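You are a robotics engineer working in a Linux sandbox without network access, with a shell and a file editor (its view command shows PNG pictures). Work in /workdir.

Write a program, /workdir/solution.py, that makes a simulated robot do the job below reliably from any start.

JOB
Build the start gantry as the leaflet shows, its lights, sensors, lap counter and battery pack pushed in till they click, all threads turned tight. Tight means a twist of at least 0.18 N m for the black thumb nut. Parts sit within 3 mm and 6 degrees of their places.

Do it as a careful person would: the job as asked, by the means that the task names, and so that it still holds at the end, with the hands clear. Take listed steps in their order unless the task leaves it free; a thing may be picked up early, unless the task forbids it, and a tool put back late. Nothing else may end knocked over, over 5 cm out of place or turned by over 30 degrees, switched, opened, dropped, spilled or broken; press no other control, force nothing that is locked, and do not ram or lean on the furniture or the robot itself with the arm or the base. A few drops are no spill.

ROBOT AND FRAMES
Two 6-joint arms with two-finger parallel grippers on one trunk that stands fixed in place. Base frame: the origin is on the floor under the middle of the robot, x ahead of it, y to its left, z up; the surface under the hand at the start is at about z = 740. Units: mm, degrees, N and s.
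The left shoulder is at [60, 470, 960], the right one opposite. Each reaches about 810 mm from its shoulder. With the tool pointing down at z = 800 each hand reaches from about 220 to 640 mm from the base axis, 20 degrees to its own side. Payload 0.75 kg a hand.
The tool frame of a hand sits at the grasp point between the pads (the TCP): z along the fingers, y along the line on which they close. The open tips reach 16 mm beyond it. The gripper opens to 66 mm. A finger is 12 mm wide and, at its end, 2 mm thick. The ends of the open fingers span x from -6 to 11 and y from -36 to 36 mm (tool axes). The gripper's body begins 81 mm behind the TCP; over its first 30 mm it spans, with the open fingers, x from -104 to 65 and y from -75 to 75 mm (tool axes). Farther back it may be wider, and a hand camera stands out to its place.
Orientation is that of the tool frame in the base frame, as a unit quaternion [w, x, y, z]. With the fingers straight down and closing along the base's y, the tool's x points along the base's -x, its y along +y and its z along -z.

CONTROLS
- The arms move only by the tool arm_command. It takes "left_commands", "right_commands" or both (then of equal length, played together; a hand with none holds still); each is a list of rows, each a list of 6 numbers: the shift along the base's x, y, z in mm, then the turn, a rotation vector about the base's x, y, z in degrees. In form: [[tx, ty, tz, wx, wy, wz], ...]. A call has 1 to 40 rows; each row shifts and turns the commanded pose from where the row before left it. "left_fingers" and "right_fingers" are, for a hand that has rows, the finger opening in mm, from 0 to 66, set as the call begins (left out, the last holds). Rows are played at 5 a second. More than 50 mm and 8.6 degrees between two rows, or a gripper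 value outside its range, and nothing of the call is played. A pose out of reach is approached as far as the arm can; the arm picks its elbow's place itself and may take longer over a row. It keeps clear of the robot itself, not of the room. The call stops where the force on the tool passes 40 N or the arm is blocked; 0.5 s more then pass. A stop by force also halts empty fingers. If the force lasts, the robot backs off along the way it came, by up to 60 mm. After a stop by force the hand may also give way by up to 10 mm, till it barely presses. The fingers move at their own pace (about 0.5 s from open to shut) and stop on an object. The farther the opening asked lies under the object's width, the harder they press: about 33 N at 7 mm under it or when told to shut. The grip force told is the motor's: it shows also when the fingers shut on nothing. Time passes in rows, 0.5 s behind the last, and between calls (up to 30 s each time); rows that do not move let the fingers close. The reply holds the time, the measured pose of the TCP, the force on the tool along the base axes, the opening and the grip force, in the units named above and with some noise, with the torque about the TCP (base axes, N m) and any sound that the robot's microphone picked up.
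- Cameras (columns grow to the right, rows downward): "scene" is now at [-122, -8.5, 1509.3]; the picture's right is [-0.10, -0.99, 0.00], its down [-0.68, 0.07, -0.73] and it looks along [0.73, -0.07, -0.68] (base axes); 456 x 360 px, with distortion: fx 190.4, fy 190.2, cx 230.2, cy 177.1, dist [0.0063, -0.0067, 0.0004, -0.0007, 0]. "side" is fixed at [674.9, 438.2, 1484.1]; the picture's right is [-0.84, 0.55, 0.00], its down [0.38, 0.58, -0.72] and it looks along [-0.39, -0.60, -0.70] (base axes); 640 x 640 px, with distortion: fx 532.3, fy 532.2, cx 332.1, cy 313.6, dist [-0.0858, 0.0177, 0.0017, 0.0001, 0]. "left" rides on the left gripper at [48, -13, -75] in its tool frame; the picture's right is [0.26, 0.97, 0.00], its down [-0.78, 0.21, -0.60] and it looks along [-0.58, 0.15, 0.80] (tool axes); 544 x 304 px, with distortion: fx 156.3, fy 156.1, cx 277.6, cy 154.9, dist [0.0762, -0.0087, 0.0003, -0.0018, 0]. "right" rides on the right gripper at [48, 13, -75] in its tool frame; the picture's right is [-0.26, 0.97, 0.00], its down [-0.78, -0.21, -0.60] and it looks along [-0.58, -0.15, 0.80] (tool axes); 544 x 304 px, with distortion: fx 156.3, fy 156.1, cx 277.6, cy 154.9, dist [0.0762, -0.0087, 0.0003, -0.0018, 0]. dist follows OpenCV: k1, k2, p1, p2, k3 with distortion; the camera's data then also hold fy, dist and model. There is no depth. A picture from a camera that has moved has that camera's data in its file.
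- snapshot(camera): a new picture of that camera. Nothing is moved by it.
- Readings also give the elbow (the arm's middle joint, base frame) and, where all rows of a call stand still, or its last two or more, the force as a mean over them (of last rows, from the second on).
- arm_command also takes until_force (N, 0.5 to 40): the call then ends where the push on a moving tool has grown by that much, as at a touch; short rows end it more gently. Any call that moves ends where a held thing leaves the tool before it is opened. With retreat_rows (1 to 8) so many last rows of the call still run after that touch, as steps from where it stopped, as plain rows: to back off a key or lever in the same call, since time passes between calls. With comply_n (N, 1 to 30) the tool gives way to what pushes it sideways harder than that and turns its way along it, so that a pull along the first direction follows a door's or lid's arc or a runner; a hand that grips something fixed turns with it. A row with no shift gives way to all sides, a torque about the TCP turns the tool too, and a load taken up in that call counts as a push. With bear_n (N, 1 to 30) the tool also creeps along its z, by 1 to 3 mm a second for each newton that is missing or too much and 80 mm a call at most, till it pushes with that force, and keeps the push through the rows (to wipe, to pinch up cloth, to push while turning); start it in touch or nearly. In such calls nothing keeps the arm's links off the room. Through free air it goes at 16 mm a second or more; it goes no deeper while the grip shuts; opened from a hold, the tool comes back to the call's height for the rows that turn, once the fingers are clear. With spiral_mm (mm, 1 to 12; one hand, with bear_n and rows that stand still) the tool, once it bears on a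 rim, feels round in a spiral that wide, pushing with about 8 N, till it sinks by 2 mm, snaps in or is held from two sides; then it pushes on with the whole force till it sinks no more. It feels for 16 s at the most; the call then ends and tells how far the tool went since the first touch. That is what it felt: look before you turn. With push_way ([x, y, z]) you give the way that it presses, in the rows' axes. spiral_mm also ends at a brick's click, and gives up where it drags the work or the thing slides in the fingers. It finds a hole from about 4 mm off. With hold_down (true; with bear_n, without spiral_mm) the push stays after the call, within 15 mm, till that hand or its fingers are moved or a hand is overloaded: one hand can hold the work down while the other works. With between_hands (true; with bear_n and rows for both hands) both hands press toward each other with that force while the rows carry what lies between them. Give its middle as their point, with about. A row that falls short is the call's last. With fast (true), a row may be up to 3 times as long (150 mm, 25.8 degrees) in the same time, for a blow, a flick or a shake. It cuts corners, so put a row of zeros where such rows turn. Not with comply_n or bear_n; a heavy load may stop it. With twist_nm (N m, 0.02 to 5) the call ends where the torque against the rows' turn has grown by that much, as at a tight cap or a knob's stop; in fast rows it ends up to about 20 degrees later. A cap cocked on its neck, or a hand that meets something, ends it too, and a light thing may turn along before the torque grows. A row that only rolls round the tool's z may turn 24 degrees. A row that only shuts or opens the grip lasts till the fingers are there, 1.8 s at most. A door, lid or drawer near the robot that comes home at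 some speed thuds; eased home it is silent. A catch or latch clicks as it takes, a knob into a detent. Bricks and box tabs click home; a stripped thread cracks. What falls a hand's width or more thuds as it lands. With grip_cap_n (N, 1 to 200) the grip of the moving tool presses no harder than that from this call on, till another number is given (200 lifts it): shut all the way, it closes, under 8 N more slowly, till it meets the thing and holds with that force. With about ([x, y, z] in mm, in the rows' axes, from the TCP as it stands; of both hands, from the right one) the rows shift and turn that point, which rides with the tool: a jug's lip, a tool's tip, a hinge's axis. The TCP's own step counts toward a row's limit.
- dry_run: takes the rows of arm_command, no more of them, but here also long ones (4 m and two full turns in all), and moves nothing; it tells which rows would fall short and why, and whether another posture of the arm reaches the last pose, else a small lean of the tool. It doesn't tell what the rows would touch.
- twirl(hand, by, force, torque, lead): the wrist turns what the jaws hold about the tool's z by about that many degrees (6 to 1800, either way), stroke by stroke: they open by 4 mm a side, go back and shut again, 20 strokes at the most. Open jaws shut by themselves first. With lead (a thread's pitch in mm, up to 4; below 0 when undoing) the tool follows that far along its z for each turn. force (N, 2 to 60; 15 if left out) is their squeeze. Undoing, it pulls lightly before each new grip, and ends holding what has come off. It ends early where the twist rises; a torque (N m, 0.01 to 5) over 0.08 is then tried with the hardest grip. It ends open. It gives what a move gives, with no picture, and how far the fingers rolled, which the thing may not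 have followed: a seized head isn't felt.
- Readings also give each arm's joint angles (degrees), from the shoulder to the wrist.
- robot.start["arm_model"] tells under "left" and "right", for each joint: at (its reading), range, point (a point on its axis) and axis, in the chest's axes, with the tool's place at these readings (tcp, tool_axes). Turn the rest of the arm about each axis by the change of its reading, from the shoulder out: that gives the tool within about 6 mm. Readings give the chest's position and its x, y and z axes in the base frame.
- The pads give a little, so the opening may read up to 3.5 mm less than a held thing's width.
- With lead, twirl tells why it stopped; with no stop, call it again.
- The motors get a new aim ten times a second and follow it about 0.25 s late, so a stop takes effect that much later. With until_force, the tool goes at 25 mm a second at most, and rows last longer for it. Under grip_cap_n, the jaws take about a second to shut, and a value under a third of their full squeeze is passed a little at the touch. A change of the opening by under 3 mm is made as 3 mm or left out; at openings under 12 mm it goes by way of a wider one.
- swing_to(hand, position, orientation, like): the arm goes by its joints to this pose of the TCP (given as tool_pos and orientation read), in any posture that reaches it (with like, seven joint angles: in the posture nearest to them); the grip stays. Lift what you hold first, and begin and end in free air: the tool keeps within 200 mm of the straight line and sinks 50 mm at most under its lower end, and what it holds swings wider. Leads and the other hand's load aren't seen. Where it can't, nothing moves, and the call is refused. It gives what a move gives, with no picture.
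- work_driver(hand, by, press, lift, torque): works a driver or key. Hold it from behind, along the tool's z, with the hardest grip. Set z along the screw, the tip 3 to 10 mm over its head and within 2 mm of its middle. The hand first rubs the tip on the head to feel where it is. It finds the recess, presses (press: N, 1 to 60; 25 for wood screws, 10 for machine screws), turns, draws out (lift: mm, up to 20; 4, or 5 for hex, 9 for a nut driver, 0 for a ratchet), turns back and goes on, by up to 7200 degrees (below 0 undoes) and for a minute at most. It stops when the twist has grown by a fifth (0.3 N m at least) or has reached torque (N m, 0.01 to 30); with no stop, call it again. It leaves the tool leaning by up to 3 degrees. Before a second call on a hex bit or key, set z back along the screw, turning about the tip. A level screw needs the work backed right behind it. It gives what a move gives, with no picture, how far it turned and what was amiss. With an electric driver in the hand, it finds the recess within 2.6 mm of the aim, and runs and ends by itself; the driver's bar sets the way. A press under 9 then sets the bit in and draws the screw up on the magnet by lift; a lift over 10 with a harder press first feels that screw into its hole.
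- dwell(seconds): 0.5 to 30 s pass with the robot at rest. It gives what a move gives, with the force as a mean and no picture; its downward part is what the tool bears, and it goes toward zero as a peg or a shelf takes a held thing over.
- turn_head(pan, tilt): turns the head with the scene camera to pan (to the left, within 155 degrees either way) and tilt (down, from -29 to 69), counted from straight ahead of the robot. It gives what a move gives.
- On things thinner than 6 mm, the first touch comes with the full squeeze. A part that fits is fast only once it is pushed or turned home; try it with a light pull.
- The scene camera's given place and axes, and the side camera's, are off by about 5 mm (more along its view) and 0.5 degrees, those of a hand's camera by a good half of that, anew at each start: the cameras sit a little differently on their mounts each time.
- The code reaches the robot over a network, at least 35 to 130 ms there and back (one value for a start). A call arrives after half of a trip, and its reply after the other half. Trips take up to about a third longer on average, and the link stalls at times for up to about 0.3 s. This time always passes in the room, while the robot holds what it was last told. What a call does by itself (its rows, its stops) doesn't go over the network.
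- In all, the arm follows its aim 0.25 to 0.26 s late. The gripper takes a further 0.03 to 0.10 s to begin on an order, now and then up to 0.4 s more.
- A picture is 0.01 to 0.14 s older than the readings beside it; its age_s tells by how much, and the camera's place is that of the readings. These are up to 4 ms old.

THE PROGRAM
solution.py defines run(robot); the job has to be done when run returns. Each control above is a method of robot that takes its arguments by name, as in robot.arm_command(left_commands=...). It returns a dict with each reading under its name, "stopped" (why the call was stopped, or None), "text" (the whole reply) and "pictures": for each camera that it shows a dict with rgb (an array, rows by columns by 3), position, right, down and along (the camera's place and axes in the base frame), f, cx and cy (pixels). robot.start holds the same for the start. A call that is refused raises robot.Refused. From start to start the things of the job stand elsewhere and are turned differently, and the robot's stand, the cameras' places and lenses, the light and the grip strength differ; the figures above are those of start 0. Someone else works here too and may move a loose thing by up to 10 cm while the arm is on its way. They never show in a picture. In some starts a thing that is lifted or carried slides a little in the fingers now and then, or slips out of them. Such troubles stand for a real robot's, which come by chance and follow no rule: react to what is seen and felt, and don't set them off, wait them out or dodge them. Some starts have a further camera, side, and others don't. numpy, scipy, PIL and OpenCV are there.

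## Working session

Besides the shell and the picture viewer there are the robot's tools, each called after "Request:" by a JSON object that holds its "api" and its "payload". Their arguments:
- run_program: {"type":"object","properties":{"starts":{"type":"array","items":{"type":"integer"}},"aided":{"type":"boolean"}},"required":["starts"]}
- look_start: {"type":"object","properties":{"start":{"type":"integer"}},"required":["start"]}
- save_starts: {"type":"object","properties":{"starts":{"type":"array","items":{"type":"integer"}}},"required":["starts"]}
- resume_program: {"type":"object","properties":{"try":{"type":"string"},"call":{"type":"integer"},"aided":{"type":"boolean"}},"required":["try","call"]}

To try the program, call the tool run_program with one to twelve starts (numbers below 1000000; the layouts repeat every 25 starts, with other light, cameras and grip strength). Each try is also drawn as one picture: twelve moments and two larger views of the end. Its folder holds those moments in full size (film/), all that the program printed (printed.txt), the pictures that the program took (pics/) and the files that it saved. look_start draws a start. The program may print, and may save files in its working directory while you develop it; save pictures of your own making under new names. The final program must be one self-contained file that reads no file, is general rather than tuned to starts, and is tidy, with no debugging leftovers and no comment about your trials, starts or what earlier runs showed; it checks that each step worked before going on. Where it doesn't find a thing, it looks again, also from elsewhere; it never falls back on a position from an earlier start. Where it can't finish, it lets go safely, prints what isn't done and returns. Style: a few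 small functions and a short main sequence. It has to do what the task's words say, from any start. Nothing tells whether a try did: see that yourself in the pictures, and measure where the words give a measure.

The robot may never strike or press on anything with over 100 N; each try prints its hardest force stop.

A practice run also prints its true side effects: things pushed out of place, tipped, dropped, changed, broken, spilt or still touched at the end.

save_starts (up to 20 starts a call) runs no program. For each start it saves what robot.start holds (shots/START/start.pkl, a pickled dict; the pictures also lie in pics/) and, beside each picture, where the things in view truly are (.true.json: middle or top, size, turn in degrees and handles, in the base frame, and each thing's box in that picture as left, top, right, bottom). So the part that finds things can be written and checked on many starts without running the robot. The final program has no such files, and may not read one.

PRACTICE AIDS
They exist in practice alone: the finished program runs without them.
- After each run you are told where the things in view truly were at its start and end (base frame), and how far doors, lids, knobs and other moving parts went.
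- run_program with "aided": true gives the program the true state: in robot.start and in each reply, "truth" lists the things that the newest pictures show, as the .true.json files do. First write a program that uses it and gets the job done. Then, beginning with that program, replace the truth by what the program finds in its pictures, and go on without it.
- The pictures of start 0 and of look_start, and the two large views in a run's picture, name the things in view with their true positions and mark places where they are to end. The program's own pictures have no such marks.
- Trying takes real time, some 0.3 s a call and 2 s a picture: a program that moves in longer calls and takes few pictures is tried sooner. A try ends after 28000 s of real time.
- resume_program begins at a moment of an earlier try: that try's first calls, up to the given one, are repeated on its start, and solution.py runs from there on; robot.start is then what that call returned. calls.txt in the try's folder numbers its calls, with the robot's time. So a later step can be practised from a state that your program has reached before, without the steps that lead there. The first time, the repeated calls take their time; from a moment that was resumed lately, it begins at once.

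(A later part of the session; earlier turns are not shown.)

View /workdir/v/b.png

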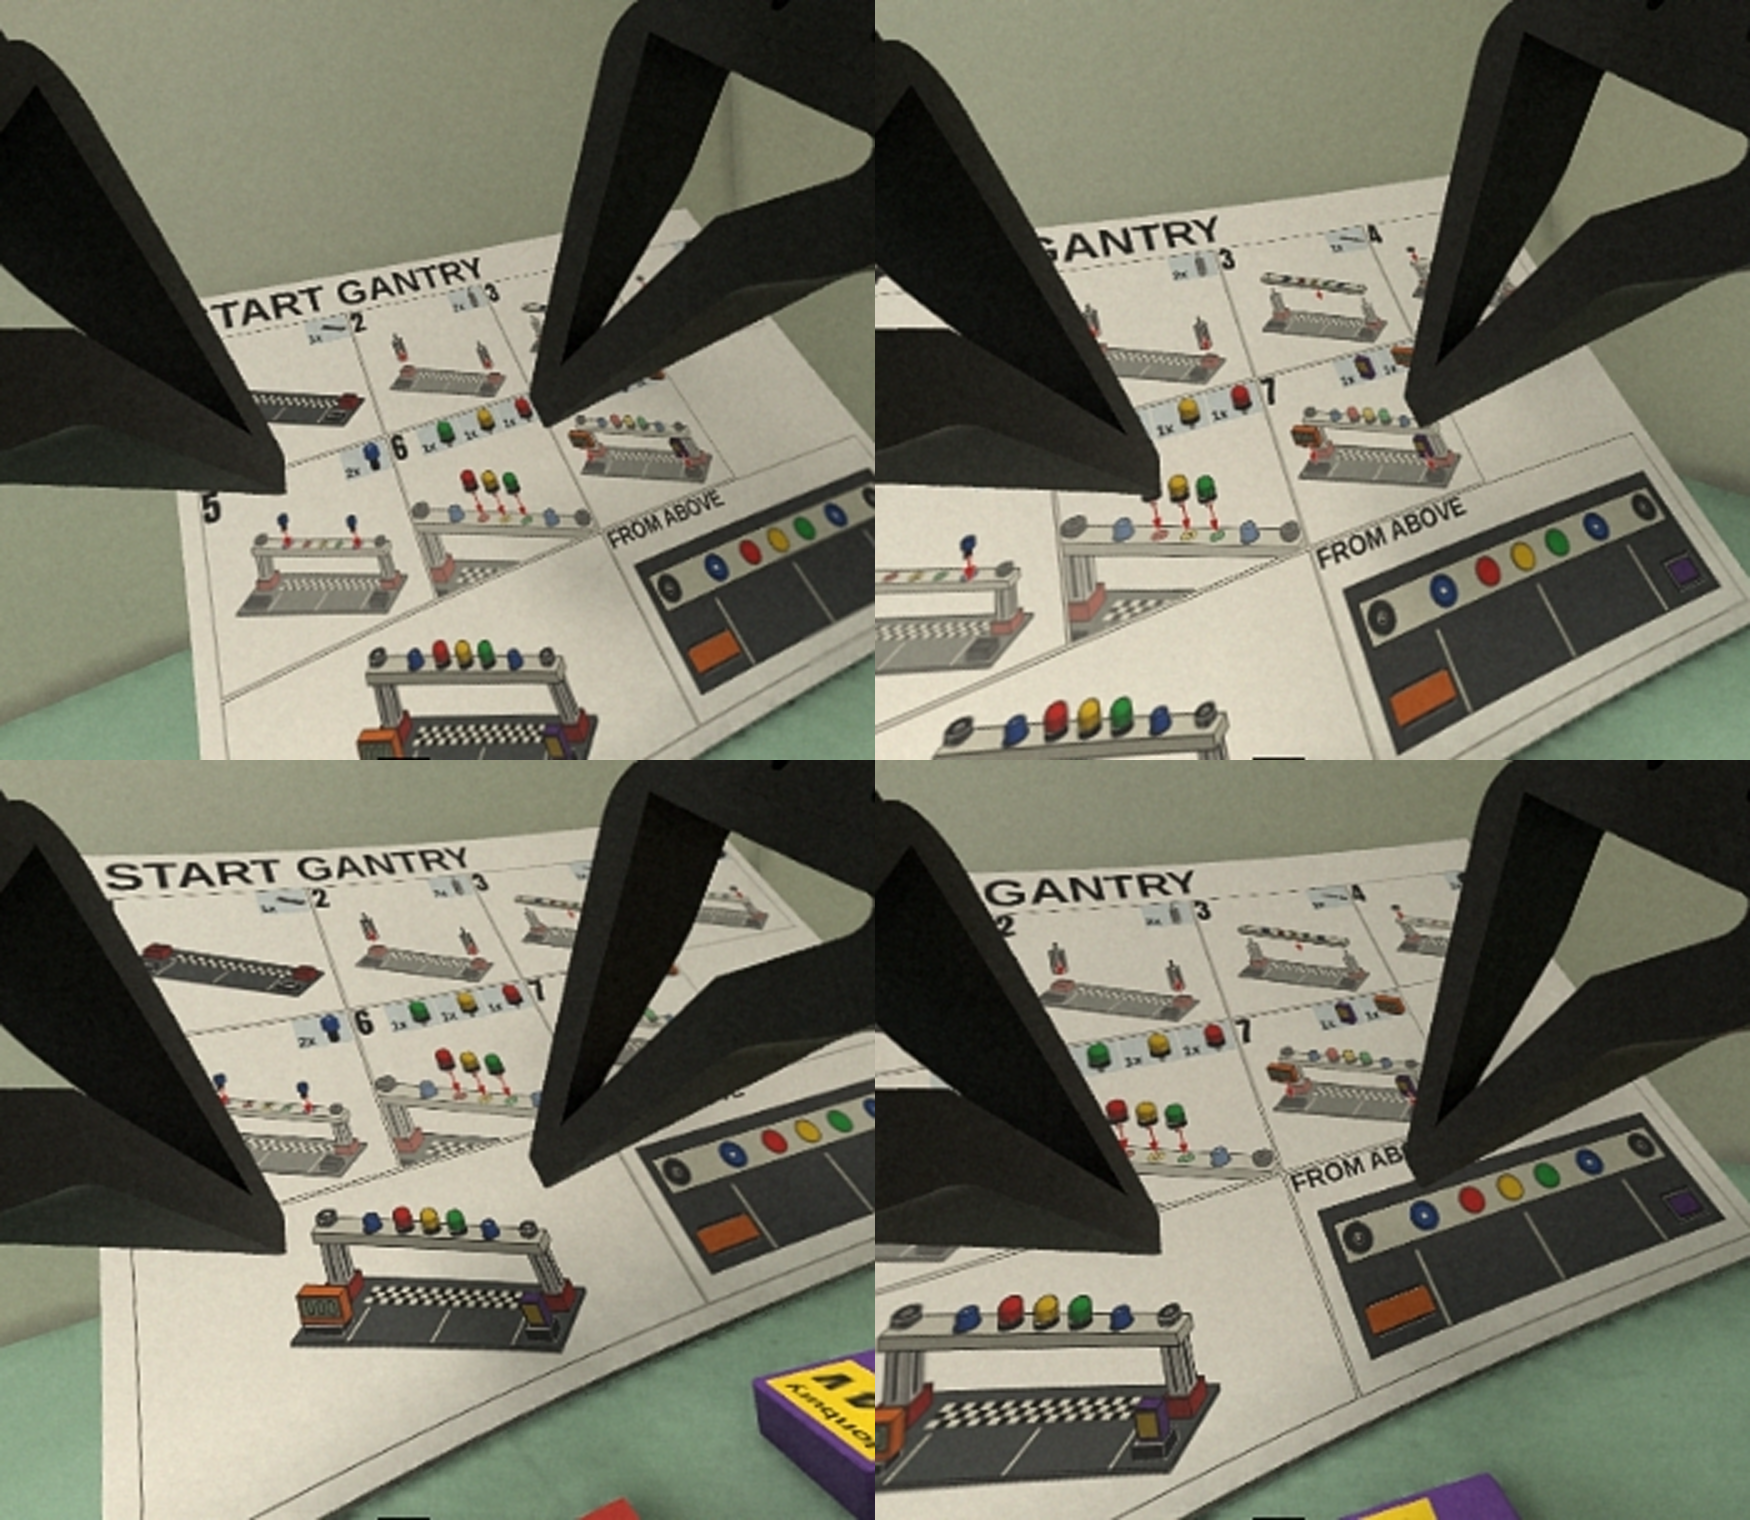

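```bash
cd /workdir; cat > kin0.py <<'E'
import pickle, numpy as np
from scipy.spatial.transform import Rotation as Rot
np.set_printoptions(precision=3,suppress=True,linewidth=160)
for s in (0,5):
  d=pickle.load(open(f'shots/{s}/start.pkl','rb'))
  for h in('left','right'):
    m=d['arm_model'][h]
    P=np.array(m['point']);A=np.array(m['axis']);q=np.array(m['at']);tcp=np.array(m['tcp']);T=np.array(m['tool_axes']).T
    for j in range(6,-1,-1):
        if j==2: continue
        R=Rot.from_rotvec(-A[j]/np.linalg.norm(A[j])*np.radians(q[j])).as_matrix()
        for k in range(j+1,7):
            P[k]=P[j]+R@(P[k]-P[j]);A[k]=R@A[k]
        tcp=P[j]+R@(tcp-P[j]);T=R@T
    print(h);print(np.hstack([P,A]));print(tcp);print(T)
E
python3 kin0.py | head -48
```

```text
left
[[ 60.    470.    -48.      0.      0.     -1.   ]
 [ 60.    470.     -0.     -0.      1.      0.   ]
 [ 60.    470.     -0.      0.      0.      0.   ]
 [119.581 470.037 299.979  -0.      1.      0.   ]
 [119.531 469.997 499.957   0.     -0.     -1.   ]
 [119.625 470.035 600.017  -0.      1.     -0.   ]
 [119.638 469.981 704.738   0.     -0.     -1.   ]]
[119.499 470.028 799.756]
[[ 1.     0.001 -0.001]
 [-0.001  1.     0.   ]
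 [ 0.001 -0.     1.   ]]
right
[[  60.    -470.     -48.1      0.       0.       1.   ]
 [  60.    -470.      -0.       0.       1.       0.   ]
 [  60.    -470.      -0.       0.       0.       0.   ]
 [ 119.62  -469.976  299.963    0.       1.      -0.   ]
 [ 119.574 -469.989  499.882    0.       0.       1.   ]
 [ 119.635 -469.972  599.964    0.       1.      -0.   ]
 [ 119.712 -469.945  704.674    0.       0.       1.   ]]
[ 119.622 -469.955  799.682]
[[ 1.    -0.001 -0.001]
 [ 0.001  1.     0.   ]
 [ 0.001 -0.     1.   ]]
left
[[ 60.    470.    -48.      0.      0.     -1.   ]
 [ 60.    470.     -0.      0.      1.      0.   ]
 [ 60.    470.     -0.      0.      0.      0.   ]
 [119.495 469.965 299.966   0.      1.     -0.   ]
 [119.469 469.964 499.988   0.      0.     -1.   ]
 [119.454 469.943 600.044  -0.      1.      0.   ]
 [119.516 469.967 704.863  -0.      0.     -1.   ]]
[119.409 469.977 799.878]
[[ 1.     0.001 -0.001]
 [-0.001  1.    -0.   ]
 [ 0.001  0.     1.   ]]
right
[[  60.    -470.     -48.1      0.       0.       1.   ]
 [  60.    -470.       0.      -0.       1.       0.   ]
 [  60.    -470.       0.       0.       0.       0.   ]
 [ 119.616 -470.     299.977   -0.       1.      -0.   ]
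 [ 119.655 -469.992  499.941    0.      -0.       1.   ]
 [ 119.624 -469.989  599.918   -0.       1.      -0.   ]
 [ 119.65  -470.012  704.626    0.      -0.       1.   ]]
[ 119.588 -469.974  799.633]
[[ 1.    -0.001 -0.001]
 [ 0.001  1.    -0.   ]
 [ 0.001  0.     1.   ]]
```

Request:
{"api": "look_start", "payload": {"start": 3}}

```text
t: 0.0
left_tool_pos: [340.7, 90.3, 1028.8]
left_orientation: [-0.005, 0.003, 1.0, 0.007]
left_force: [0.0, -1.2, 0.4]
left_moment: [0.02, 0.01, -0.02]
left_grip_width: 66.1
left_grip_force: 0.1
left_joint angles: [53.5, 23.9, 0.0, 62.5, 0.0, 94.5, 53.2]
left_elbow: [165.0, 327.9, 1210.0]
right_tool_pos: [395.0, -275.9, 1012.6]
right_orientation: [-0.007, -0.002, 1.0, -0.004]
right_force: [0.2, 0.3, 1.0]
right_moment: [0.01, -0.04, 0.0]
right_grip_width: 66.1
right_grip_force: 0.0
right_joint angles: [30.1, 6.5, 0.0, 91.0, 0.0, 83.5, 29.9]
right_elbow: [140.1, -423.2, 1251.0]
chest position: [-0.2, -0.1, 959.8]
chest axes: [[1.0, -0.0002, 0.0], [0.0002, 1.0, 0.0], [0.0, 0.0, 1.0]]
head pan, tilt: [-10.3, 51.9]
pictures: runs/004_start3/pics/000_scene.png, runs/004_start3/pics/000_right.png, runs/004_start3/pics/000_left.png, runs/004_start3/pics/000_side.png
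```

View /workdir/runs/004_start3/pics/000_side.png

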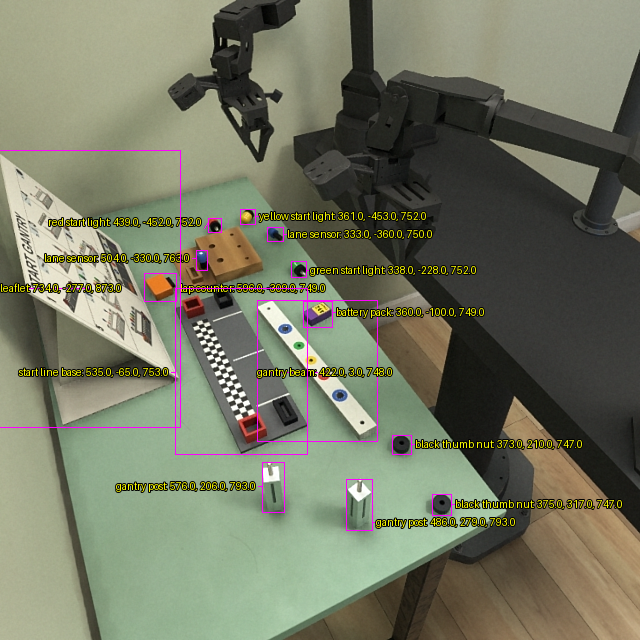

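```bash
cd /workdir; mkdir -p dev; cat > dev/kin.py <<'E'
import numpy as np
from scipy.spatial.transform import Rotation as Rot
SIDE={'left':-1.0,'right':1.0}
def rot(v): return Rot.from_rotvec(np.asarray(v,float),degrees=True).as_matrix()
def Rx(a): return rot([a,0,0])
def Ry(a): return rot([0,a,0])
def Rz(a): return rot([0,0,a])
def q2R(q): return Rot.from_quat([q[1],q[2],q[3],q[0]]).as_matrix()
def R2q(R):
    q=Rot.from_matrix(R).as_quat(); return [float(q[3]),float(q[0]),float(q[1]),float(q[2])]
def rv(R): return Rot.from_matrix(R).as_rotvec(degrees=True)
DOWN=np.diag([-1.,1,-1])
def fk(h,q,full=False):
    s=SIDE[h]; S=np.array([60,-470*s,960.])
    R0=Rz(s*q[0]); R1=R0@Ry(q[1]); E=S+R1@[59.6,0,300]
    R2=R1@Ry(q[2]); W=E+R2@[0,0,300]
    R3=R2@Rz(s*q[3]); R4=R3@Ry(q[4]); R5=R4@Rz(s*q[5])
    p=W+R5@[0,0,199.75]
    if full: return p,R5,[S,S,E,W,W,W],[R0[:,2]*s,R1[:,1],R2[:,1],R3[:,2]*s,R4[:,1],R5[:,2]*s]
    return p,R5
def q6(j): return np.array(j,float)[[0,1,3,4,5,6]]
E
cat > dev/head.py <<'E'
import pickle, time
class Bot:
    def __init__(s,robot):
        s.r=robot; s.last=robot.start; s.log=[]
        s.cmd={h:(np.array(s.last[h+'_tool_pos']),q2R(s.last[h+'_orientation'])) for h in SIDE}
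    def rec(s,kind,r,**k):
        s.log.append(dict(kind=kind,r={a:b for a,b in r.items() if a not in('text','truth')},cmd=dict(s.cmd),**k))
        if 'left_tool_pos' in r: s.last=r
    def go(s,h,p,R=None,speed=30,still=0,**k):
        p0,R0=s.cmd[h]; p=np.array(p,float); R=R0 if R is None else R
        w=rv(R@R0.T)
        n=int(max(np.linalg.norm(p-p0)/speed,np.linalg.norm(w)/8))+1
        rows=[list((p-p0)/n)+list(w/n)]*n+[[0]*6]*still
        r=s.r.arm_command(**{h+'_commands':rows},**k)
        s.cmd[h]=(p,R); s.rec('go',r,h=h)
        if r['stopped']: print('stopped',r['stopped'])
        return r
    def snap(s,cam,tag=''):
        r=s.r.snapshot(camera=cam)
        s.log.append(dict(kind='snap',cam=cam,tag=tag,pic=r['pictures'][cam],r={a:b for a,b in s.last.items() if a not in('text','truth','pictures')}))
        return r['pictures'][cam]
    def save(s): pickle.dump(s.log,open('log.pkl','wb'))
E
cat > dev/e2.py <<'E'
def run(robot):
    b=Bot(robot); T=robot.start['truth']; t0=time.time(); print('wall',t0)
    get=lambda n:[np.array(t['centre']) for t in T if t['name']==n]
    B=get('start line base')[0]
    rng=np.random.default_rng(int(B[0]))
    b.go('left',[300,300,1020],DOWN); b.go('right',[300,-400,1020],DOWN)
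    b.snap('scene')
    for h in SIDE:
        s=SIDE[h]
        for i in range(16):
            az=s*rng.uniform(25,50)
            out=np.array([np.cos(np.radians(az)),np.sin(np.radians(az)),0])
            p=B+[rng.uniform(-60,0),-s*rng.uniform(60,160),rng.uniform(70,130) if h=='right' else rng.uniform(120,160)]
            R=rot(np.cross(out,[0,0,1])*rng.uniform(0,30))@Rz(s*rng.uniform(-30,70))@DOWN
            b.go(h,p,R,still=1); b.snap(h,'cal')
        b.go(h,b.cmd[h][0]+[0,0,80]); b.go(h,[300,-300*s,1000],DOWN)
    for t in T:
        n=t['name']; c=np.array(t['centre'])
        if n in('leaflet','start line base'): continue
        h='left' if c[1]>0 else 'right'
        if n=='gantry beam': h='right'; c=c+[0,-50,0]
        for yaw in(0,60*SIDE[h]):
            p=np.array([c[0],c[1],t['foot_top_z'][1]+35])
            if h=='left': p[2]=max(p[2],880)
            q=b.cmd[h][0].copy()
            if yaw==0:
                q[2]=max(q[2],900); b.go(h,q); q[:2]=p[:2]; b.go(h,q,Rz(yaw)@DOWN)
            b.go(h,p,Rz(yaw)@DOWN,still=1); b.snap(h,n)
    for h in SIDE:
        q=b.cmd[h][0].copy(); q[2]=950; b.go(h,q)
        for w in(0,12,24,40,66):
            b.go(h,q,still=3,**{h+'_fingers':w}); b.snap(h,'fing%d'%w)
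    b.save(); print('wall',time.time(),time.time()-t0)
E
cat dev/kin.py dev/head.py dev/e2.py > solution.py
```

```text
(no output)
```

Request:
{"api": "run_program", "payload": {"starts": [1,2,14], "aided": true}}

```text
start 1: the program ran to its end; ended at 185 s after 165 calls; force stops 0; side effects: none; picture: runs/005_start1/film.png
truly, at the start (base frame, mm): gantry beam middle [262.0, -22.0, 748.0], turned -85.0 degrees; gantry post middle [401.0, 189.0, 793.0], turned -120.0 degrees; gantry post middle [451.0, 248.0, 793.0], turned -108.0 degrees; black thumb nut middle [395.0, 322.0, 747.0], turned 41.0 degrees; black thumb nut middle [268.0, 300.0, 747.0], turned 126.0 degrees; lane sensor middle [378.0, -431.0, 750.0], turned -69.0 degrees; lane sensor middle [254.0, -434.0, 750.0], turned 68.0 degrees; red start light middle [429.0, -453.0, 752.0], turned 144.0 degrees; yellow start light middle [487.0, -337.0, 752.0], turned 139.0 degrees; green start light middle [267.0, -325.0, 752.0], turned 122.0 degrees; lap counter middle [428.0, -314.0, 769.0], turned -90.0 degrees; battery pack middle [269.0, -246.0, 749.0], turned -24.0 degrees; start line base middle [435.0, -65.0, 753.0], turned -90.0 degrees; leaflet middle [626.0, -285.0, 873.0], turned -90.0 degrees
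truly, at the end (base frame, mm): gantry beam middle [262.0, -22.0, 748.0], turned -85.0 degrees; gantry post middle [401.0, 189.0, 793.0], turned -120.0 degrees; gantry post middle [451.0, 248.0, 793.0], turned -108.0 degrees; black thumb nut middle [395.0, 322.0, 747.0], turned 41.0 degrees; black thumb nut middle [268.0, 300.0, 747.0], turned 126.0 degrees; lane sensor middle [378.0, -431.0, 750.0], turned -69.0 degrees; lane sensor middle [254.0, -434.0, 750.0], turned 68.0 degrees; red start light middle [429.0, -453.0, 752.0], turned 144.0 degrees; yellow start light middle [487.0, -337.0, 752.0], turned 139.0 degrees; green start light middle [267.0, -325.0, 752.0], turned 122.0 degrees; lap counter middle [428.0, -314.0, 769.0], turned -90.0 degrees; battery pack middle [269.0, -246.0, 749.0], turned -24.0 degrees; start line base middle [435.0, -65.0, 753.0], turned -90.0 degrees; leaflet middle [626.0, -285.0, 873.0], turned -90.0 degrees
wall 1798354723.7508311
wall 1798354974.4148543 250.66402459144592

start 2: the program ran to its end; ended at 179 s after 165 calls; force stops 0; side effects: none; picture: runs/005_start2/film.png
truly, at the start (base frame, mm): gantry beam middle [329.0, -67.0, 748.0], turned -89.0 degrees; gantry post middle [398.0, 145.0, 793.0], turned -77.0 degrees; gantry post middle [353.0, 245.0, 793.0], turned -63.0 degrees; black thumb nut middle [533.0, 174.0, 747.0], turned 93.0 degrees; black thumb nut middle [289.0, 262.0, 747.0], turned 54.0 degrees; lane sensor middle [473.0, -452.0, 750.0], turned 115.0 degrees; lane sensor middle [273.0, -334.0, 750.0], turned 171.0 degrees; red start light middle [235.0, -198.0, 752.0], turned 162.0 degrees; yellow start light middle [356.0, -477.0, 752.0], turned 158.0 degrees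; green start light middle [406.0, -468.0, 752.0], turned -19.0 degrees; lap counter middle [283.0, -441.0, 763.0], turned 94.0 degrees; battery pack middle [250.0, -243.0, 749.0], turned -90.0 degrees; start line base middle [435.0, -65.0, 753.0], turned -90.0 degrees; leaflet middle [633.0, -178.0, 873.0], turned -91.0 degrees
truly, at the end (base frame, mm): gantry beam middle [329.0, -67.0, 748.0], turned -89.0 degrees; gantry post middle [398.0, 145.0, 793.0], turned -77.0 degrees; gantry post middle [353.0, 245.0, 793.0], turned -63.0 degrees; black thumb nut middle [533.0, 174.0, 747.0], turned 93.0 degrees; black thumb nut middle [289.0, 262.0, 747.0], turned 54.0 degrees; lane sensor middle [473.0, -452.0, 750.0], turned 115.0 degrees; lane sensor middle [273.0, -334.0, 750.0], turned 171.0 degrees; red start light middle [235.0, -198.0, 752.0], turned 162.0 degrees; yellow start light middle [356.0, -477.0, 752.0], turned 158.0 degrees; green start light middle [406.0, -468.0, 752.0], turned -19.0 degrees; lap counter middle [283.0, -441.0, 763.0], turned 94.0 degrees; battery pack middle [238.0, -297.0, 749.0], turned -90.0 degrees; start line base middle [435.0, -65.0, 753.0], turned -90.0 degrees; leaflet middle [633.0, -178.0, 873.0], turned -91.0 degrees
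wall 1798354724.513544
wall 1798354961.7778625 237.264319896698

start 14: the program ran to its end; ended at 200 s after 165 calls; force stops 0; side effects: none; picture: runs/005_start14/film.png
truly, at the start (base frame, mm): gantry beam middle [342.0, -20.0, 748.0], turned -96.0 degrees; gantry post middle [597.0, 137.0, 793.0], turned -118.0 degrees; gantry post middle [498.0, 264.0, 793.0], turned -101.0 degrees; black thumb nut middle [298.0, 226.0, 747.0], turned 133.0 degrees; black thumb nut middle [489.0, 146.0, 747.0], turned 6.0 degrees; lane sensor middle [319.0, -412.0, 750.0], turned -20.0 degrees; lane sensor middle [492.0, -473.0, 750.0], turned 142.0 degrees; red start light middle [464.0, -263.0, 752.0], turned 93.0 degrees; yellow start light middle [522.0, -321.0, 752.0], turned 1.0 degrees; green start light middle [309.0, -328.0, 752.0], turned 118.0 degrees; lap counter middle [296.0, -256.0, 749.0], turned -170.0 degrees; battery pack middle [424.0, -478.0, 749.0], turned 7.0 degrees; start line base middle [485.0, -65.0, 753.0], turned -90.0 degrees; leaflet middle [668.0, -272.0, 873.0], turned -90.0 degrees
truly, at the end (base frame, mm): gantry beam middle [342.0, -20.0, 748.0], turned -96.0 degrees; gantry post middle [597.0, 137.0, 793.0], turned -118.0 degrees; gantry post middle [498.0, 264.0, 793.0], turned -101.0 degrees; black thumb nut middle [298.0, 226.0, 747.0], turned 133.0 degrees; black thumb nut middle [489.0, 146.0, 747.0], turned 6.0 degrees; lane sensor middle [319.0, -412.0, 750.0], turned -20.0 degrees; lane sensor middle [492.0, -473.0, 750.0], turned 142.0 degrees; red start light middle [464.0, -263.0, 752.0], turned 93.0 degrees; yellow start light middle [522.0, -321.0, 752.0], turned 1.0 degrees; green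 start light middle [309.0, -328.0, 752.0], turned 118.0 degrees; lap counter middle [296.0, -256.0, 749.0], turned -170.0 degrees; battery pack middle [424.0, -478.0, 749.0], turned 7.0 degrees; start line base middle [485.0, -65.0, 753.0], turned -90.0 degrees; leaflet middle [668.0, -272.0, 873.0], turned -90.0 degrees
wall 1798354726.3663244
wall 1798354982.3969667 256.03064346313477
```

```bash
cd /workdir; ls runs; ls runs/*start1
```

```text
003_start0
004_start3
005_start1
005_start14
005_start2
calls.txt
film
film.png
log.pkl
pics
printed.txt
solution.py
```

```bash
cd /workdir; cat > dev/util.py <<'E'
import pickle,cv2,numpy as np
def load(run): return pickle.load(open(f'/workdir/runs/{run}/log.pkl','rb'))
def snaps(L,tag=None): return [e for e in L if e['kind']=='snap' and (tag is None or e['tag']==tag)]
def mont(ims,cols,path,k=1,labels=None):
    ims=[cv2.resize(np.ascontiguousarray(i),None,fx=k,fy=k,interpolation=cv2.INTER_CUBIC) for i in ims]
    H=max(i.shape[0] for i in ims);W=max(i.shape[1] for i in ims)
    rows=(len(ims)+cols-1)//cols
    M=np.zeros((rows*H,cols*W,3),np.uint8)
    for n,i in enumerate(ims):
        y,x=n//cols*H,n%cols*W
        M[y:y+i.shape[0],x:x+i.shape[1]]=i
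        cv2.putText(M,str(labels[n] if labels else n),(x+3,y+14),0,0.5,(255,0,255),1)
    cv2.imwrite(path,M[:,:,::-1])
E
cd dev; python3 -c "
from util import *
L=load('005_start14')
S=[e for e in snaps(L) if e['tag'] not in('cal','') and not e['tag'].startswith('fing')]
mont([e['pic']['rgb'][0:200,130:430] for e in S],6,'../v/a.png',1,[e['tag'] for e in S])
S=[e for e in snaps(L) if e['tag'].startswith('fing')]
mont([e['pic']['rgb'] for e in S[:3]+S[5:8]],3,'../v/b.png',1,[e['tag'] for e in S[:3]+S[5:8]])
"
```

```text
(no output)
```

View /workdir/v/a.png

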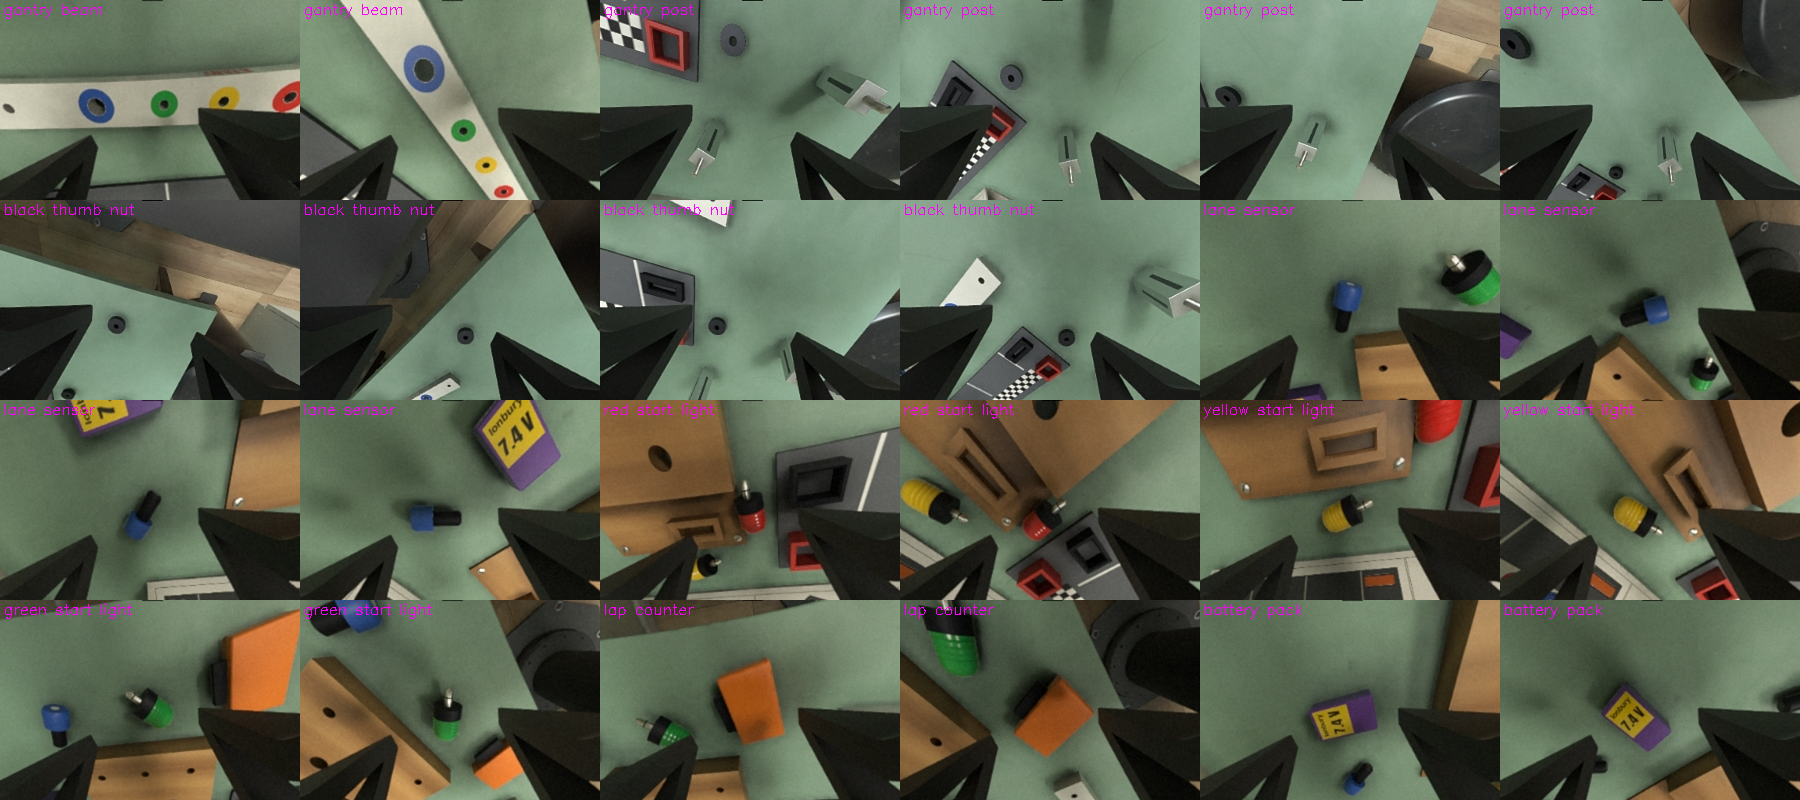

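View /workdir/v/b.png

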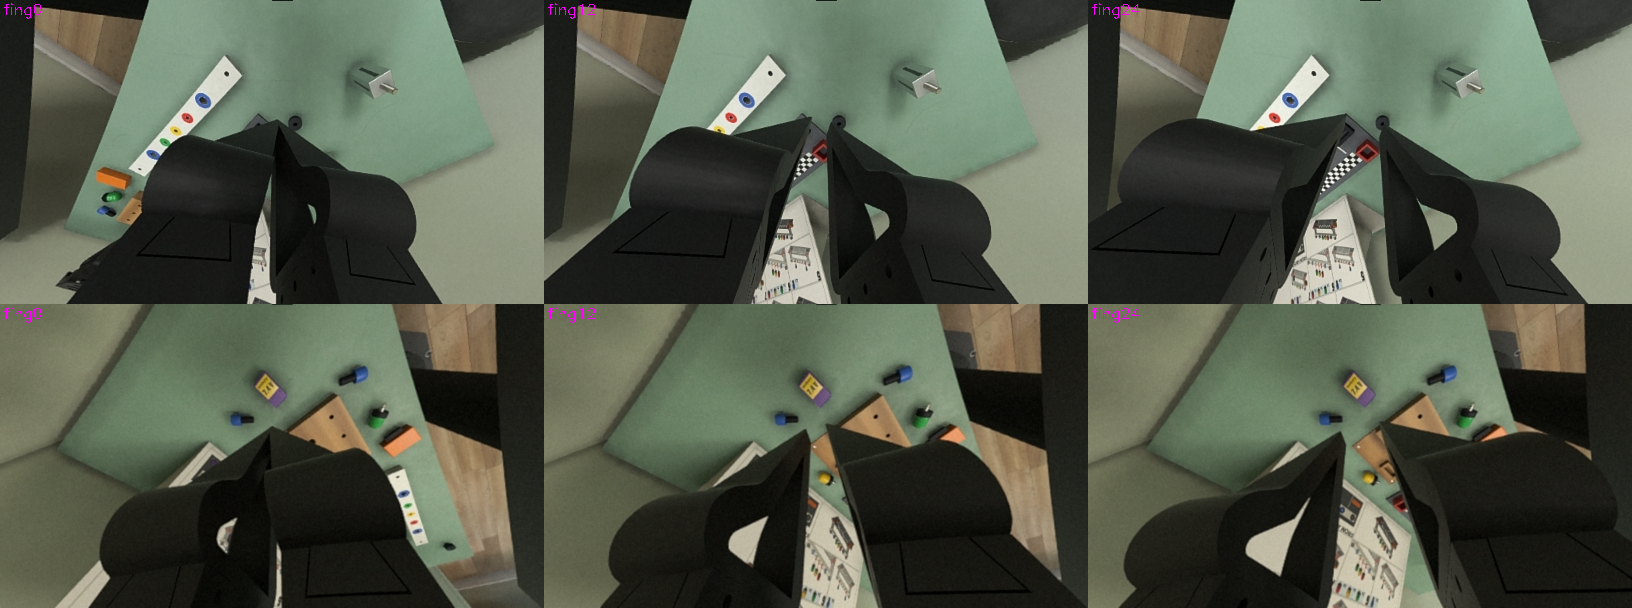

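```bash
cd /workdir/dev; cat >> util.py <<'E'
from kin import *
np.set_printoptions(precision=2,suppress=True,linewidth=170)
def camRt(p): return np.array([p['right'],p['down'],p['along']]).T, np.array(p['position'])
def K(p): return np.array([[p['f'],0,p['cx']],[0,p.get('fy',p['f']),p['cy']],[0,0,1]])
def proj(p,X,Rt=None):
    R,t=Rt or camRt(p)
    c=(np.asarray(X,float)-t)@R
    x=c[...,0]/c[...,2];y=c[...,1]/c[...,2];r2=x*x+y*y
    k1,k2,p1,p2,k3=p['dist']
    g=1+k1*r2+k2*r2*r2+k3*r2**3
    u=x*g+2*p1*x*y+p2*(r2+2*x*x);v=y*g+p1*(r2+2*y*y)+2*p2*x*y
    o=np.stack([u*p['f']+p['cx'],v*p.get('fy',p['f'])+p['cy']],-1)
    o[(c[...,2]<=1)|(r2>6)]=-1e4
    return o
def ortho(p,x0,x1,y0,y1,z,res=0.5,Rt=None):
    xs=np.arange(x1,x0,-res);ys=np.arange(y1,y0,-res)
    X=np.stack(list(np.meshgrid(xs,ys,indexing='ij'))+[np.full((len(xs),len(ys)),z)],-1)
    m=proj(p,X,Rt).astype(np.float32)
    return cv2.remap(p['rgb'],m[...,0],m[...,1],cv2.INTER_CUBIC)
E
python3 -c "
from util import *
d=pickle.load(open('../shots/0/start.pkl','rb'))
a=ortho(d['pictures']['side'],485-75,485+75,-115-200,-115+200,744,0.25)
L=load('005_start1');S=snaps(L,'cal')
o=[ortho(e['pic'],435-75,435+75,-65-200,-65+200,744,0.5) for e in S[0:3]+S[16:19]]
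m=np.vstack([a]+[np.hstack(o[i:i+2]) for i in(0,2,4)])
cv2.imwrite('../v/a.png',m[:,:,::-1])
"
```

```text
(no output)
```

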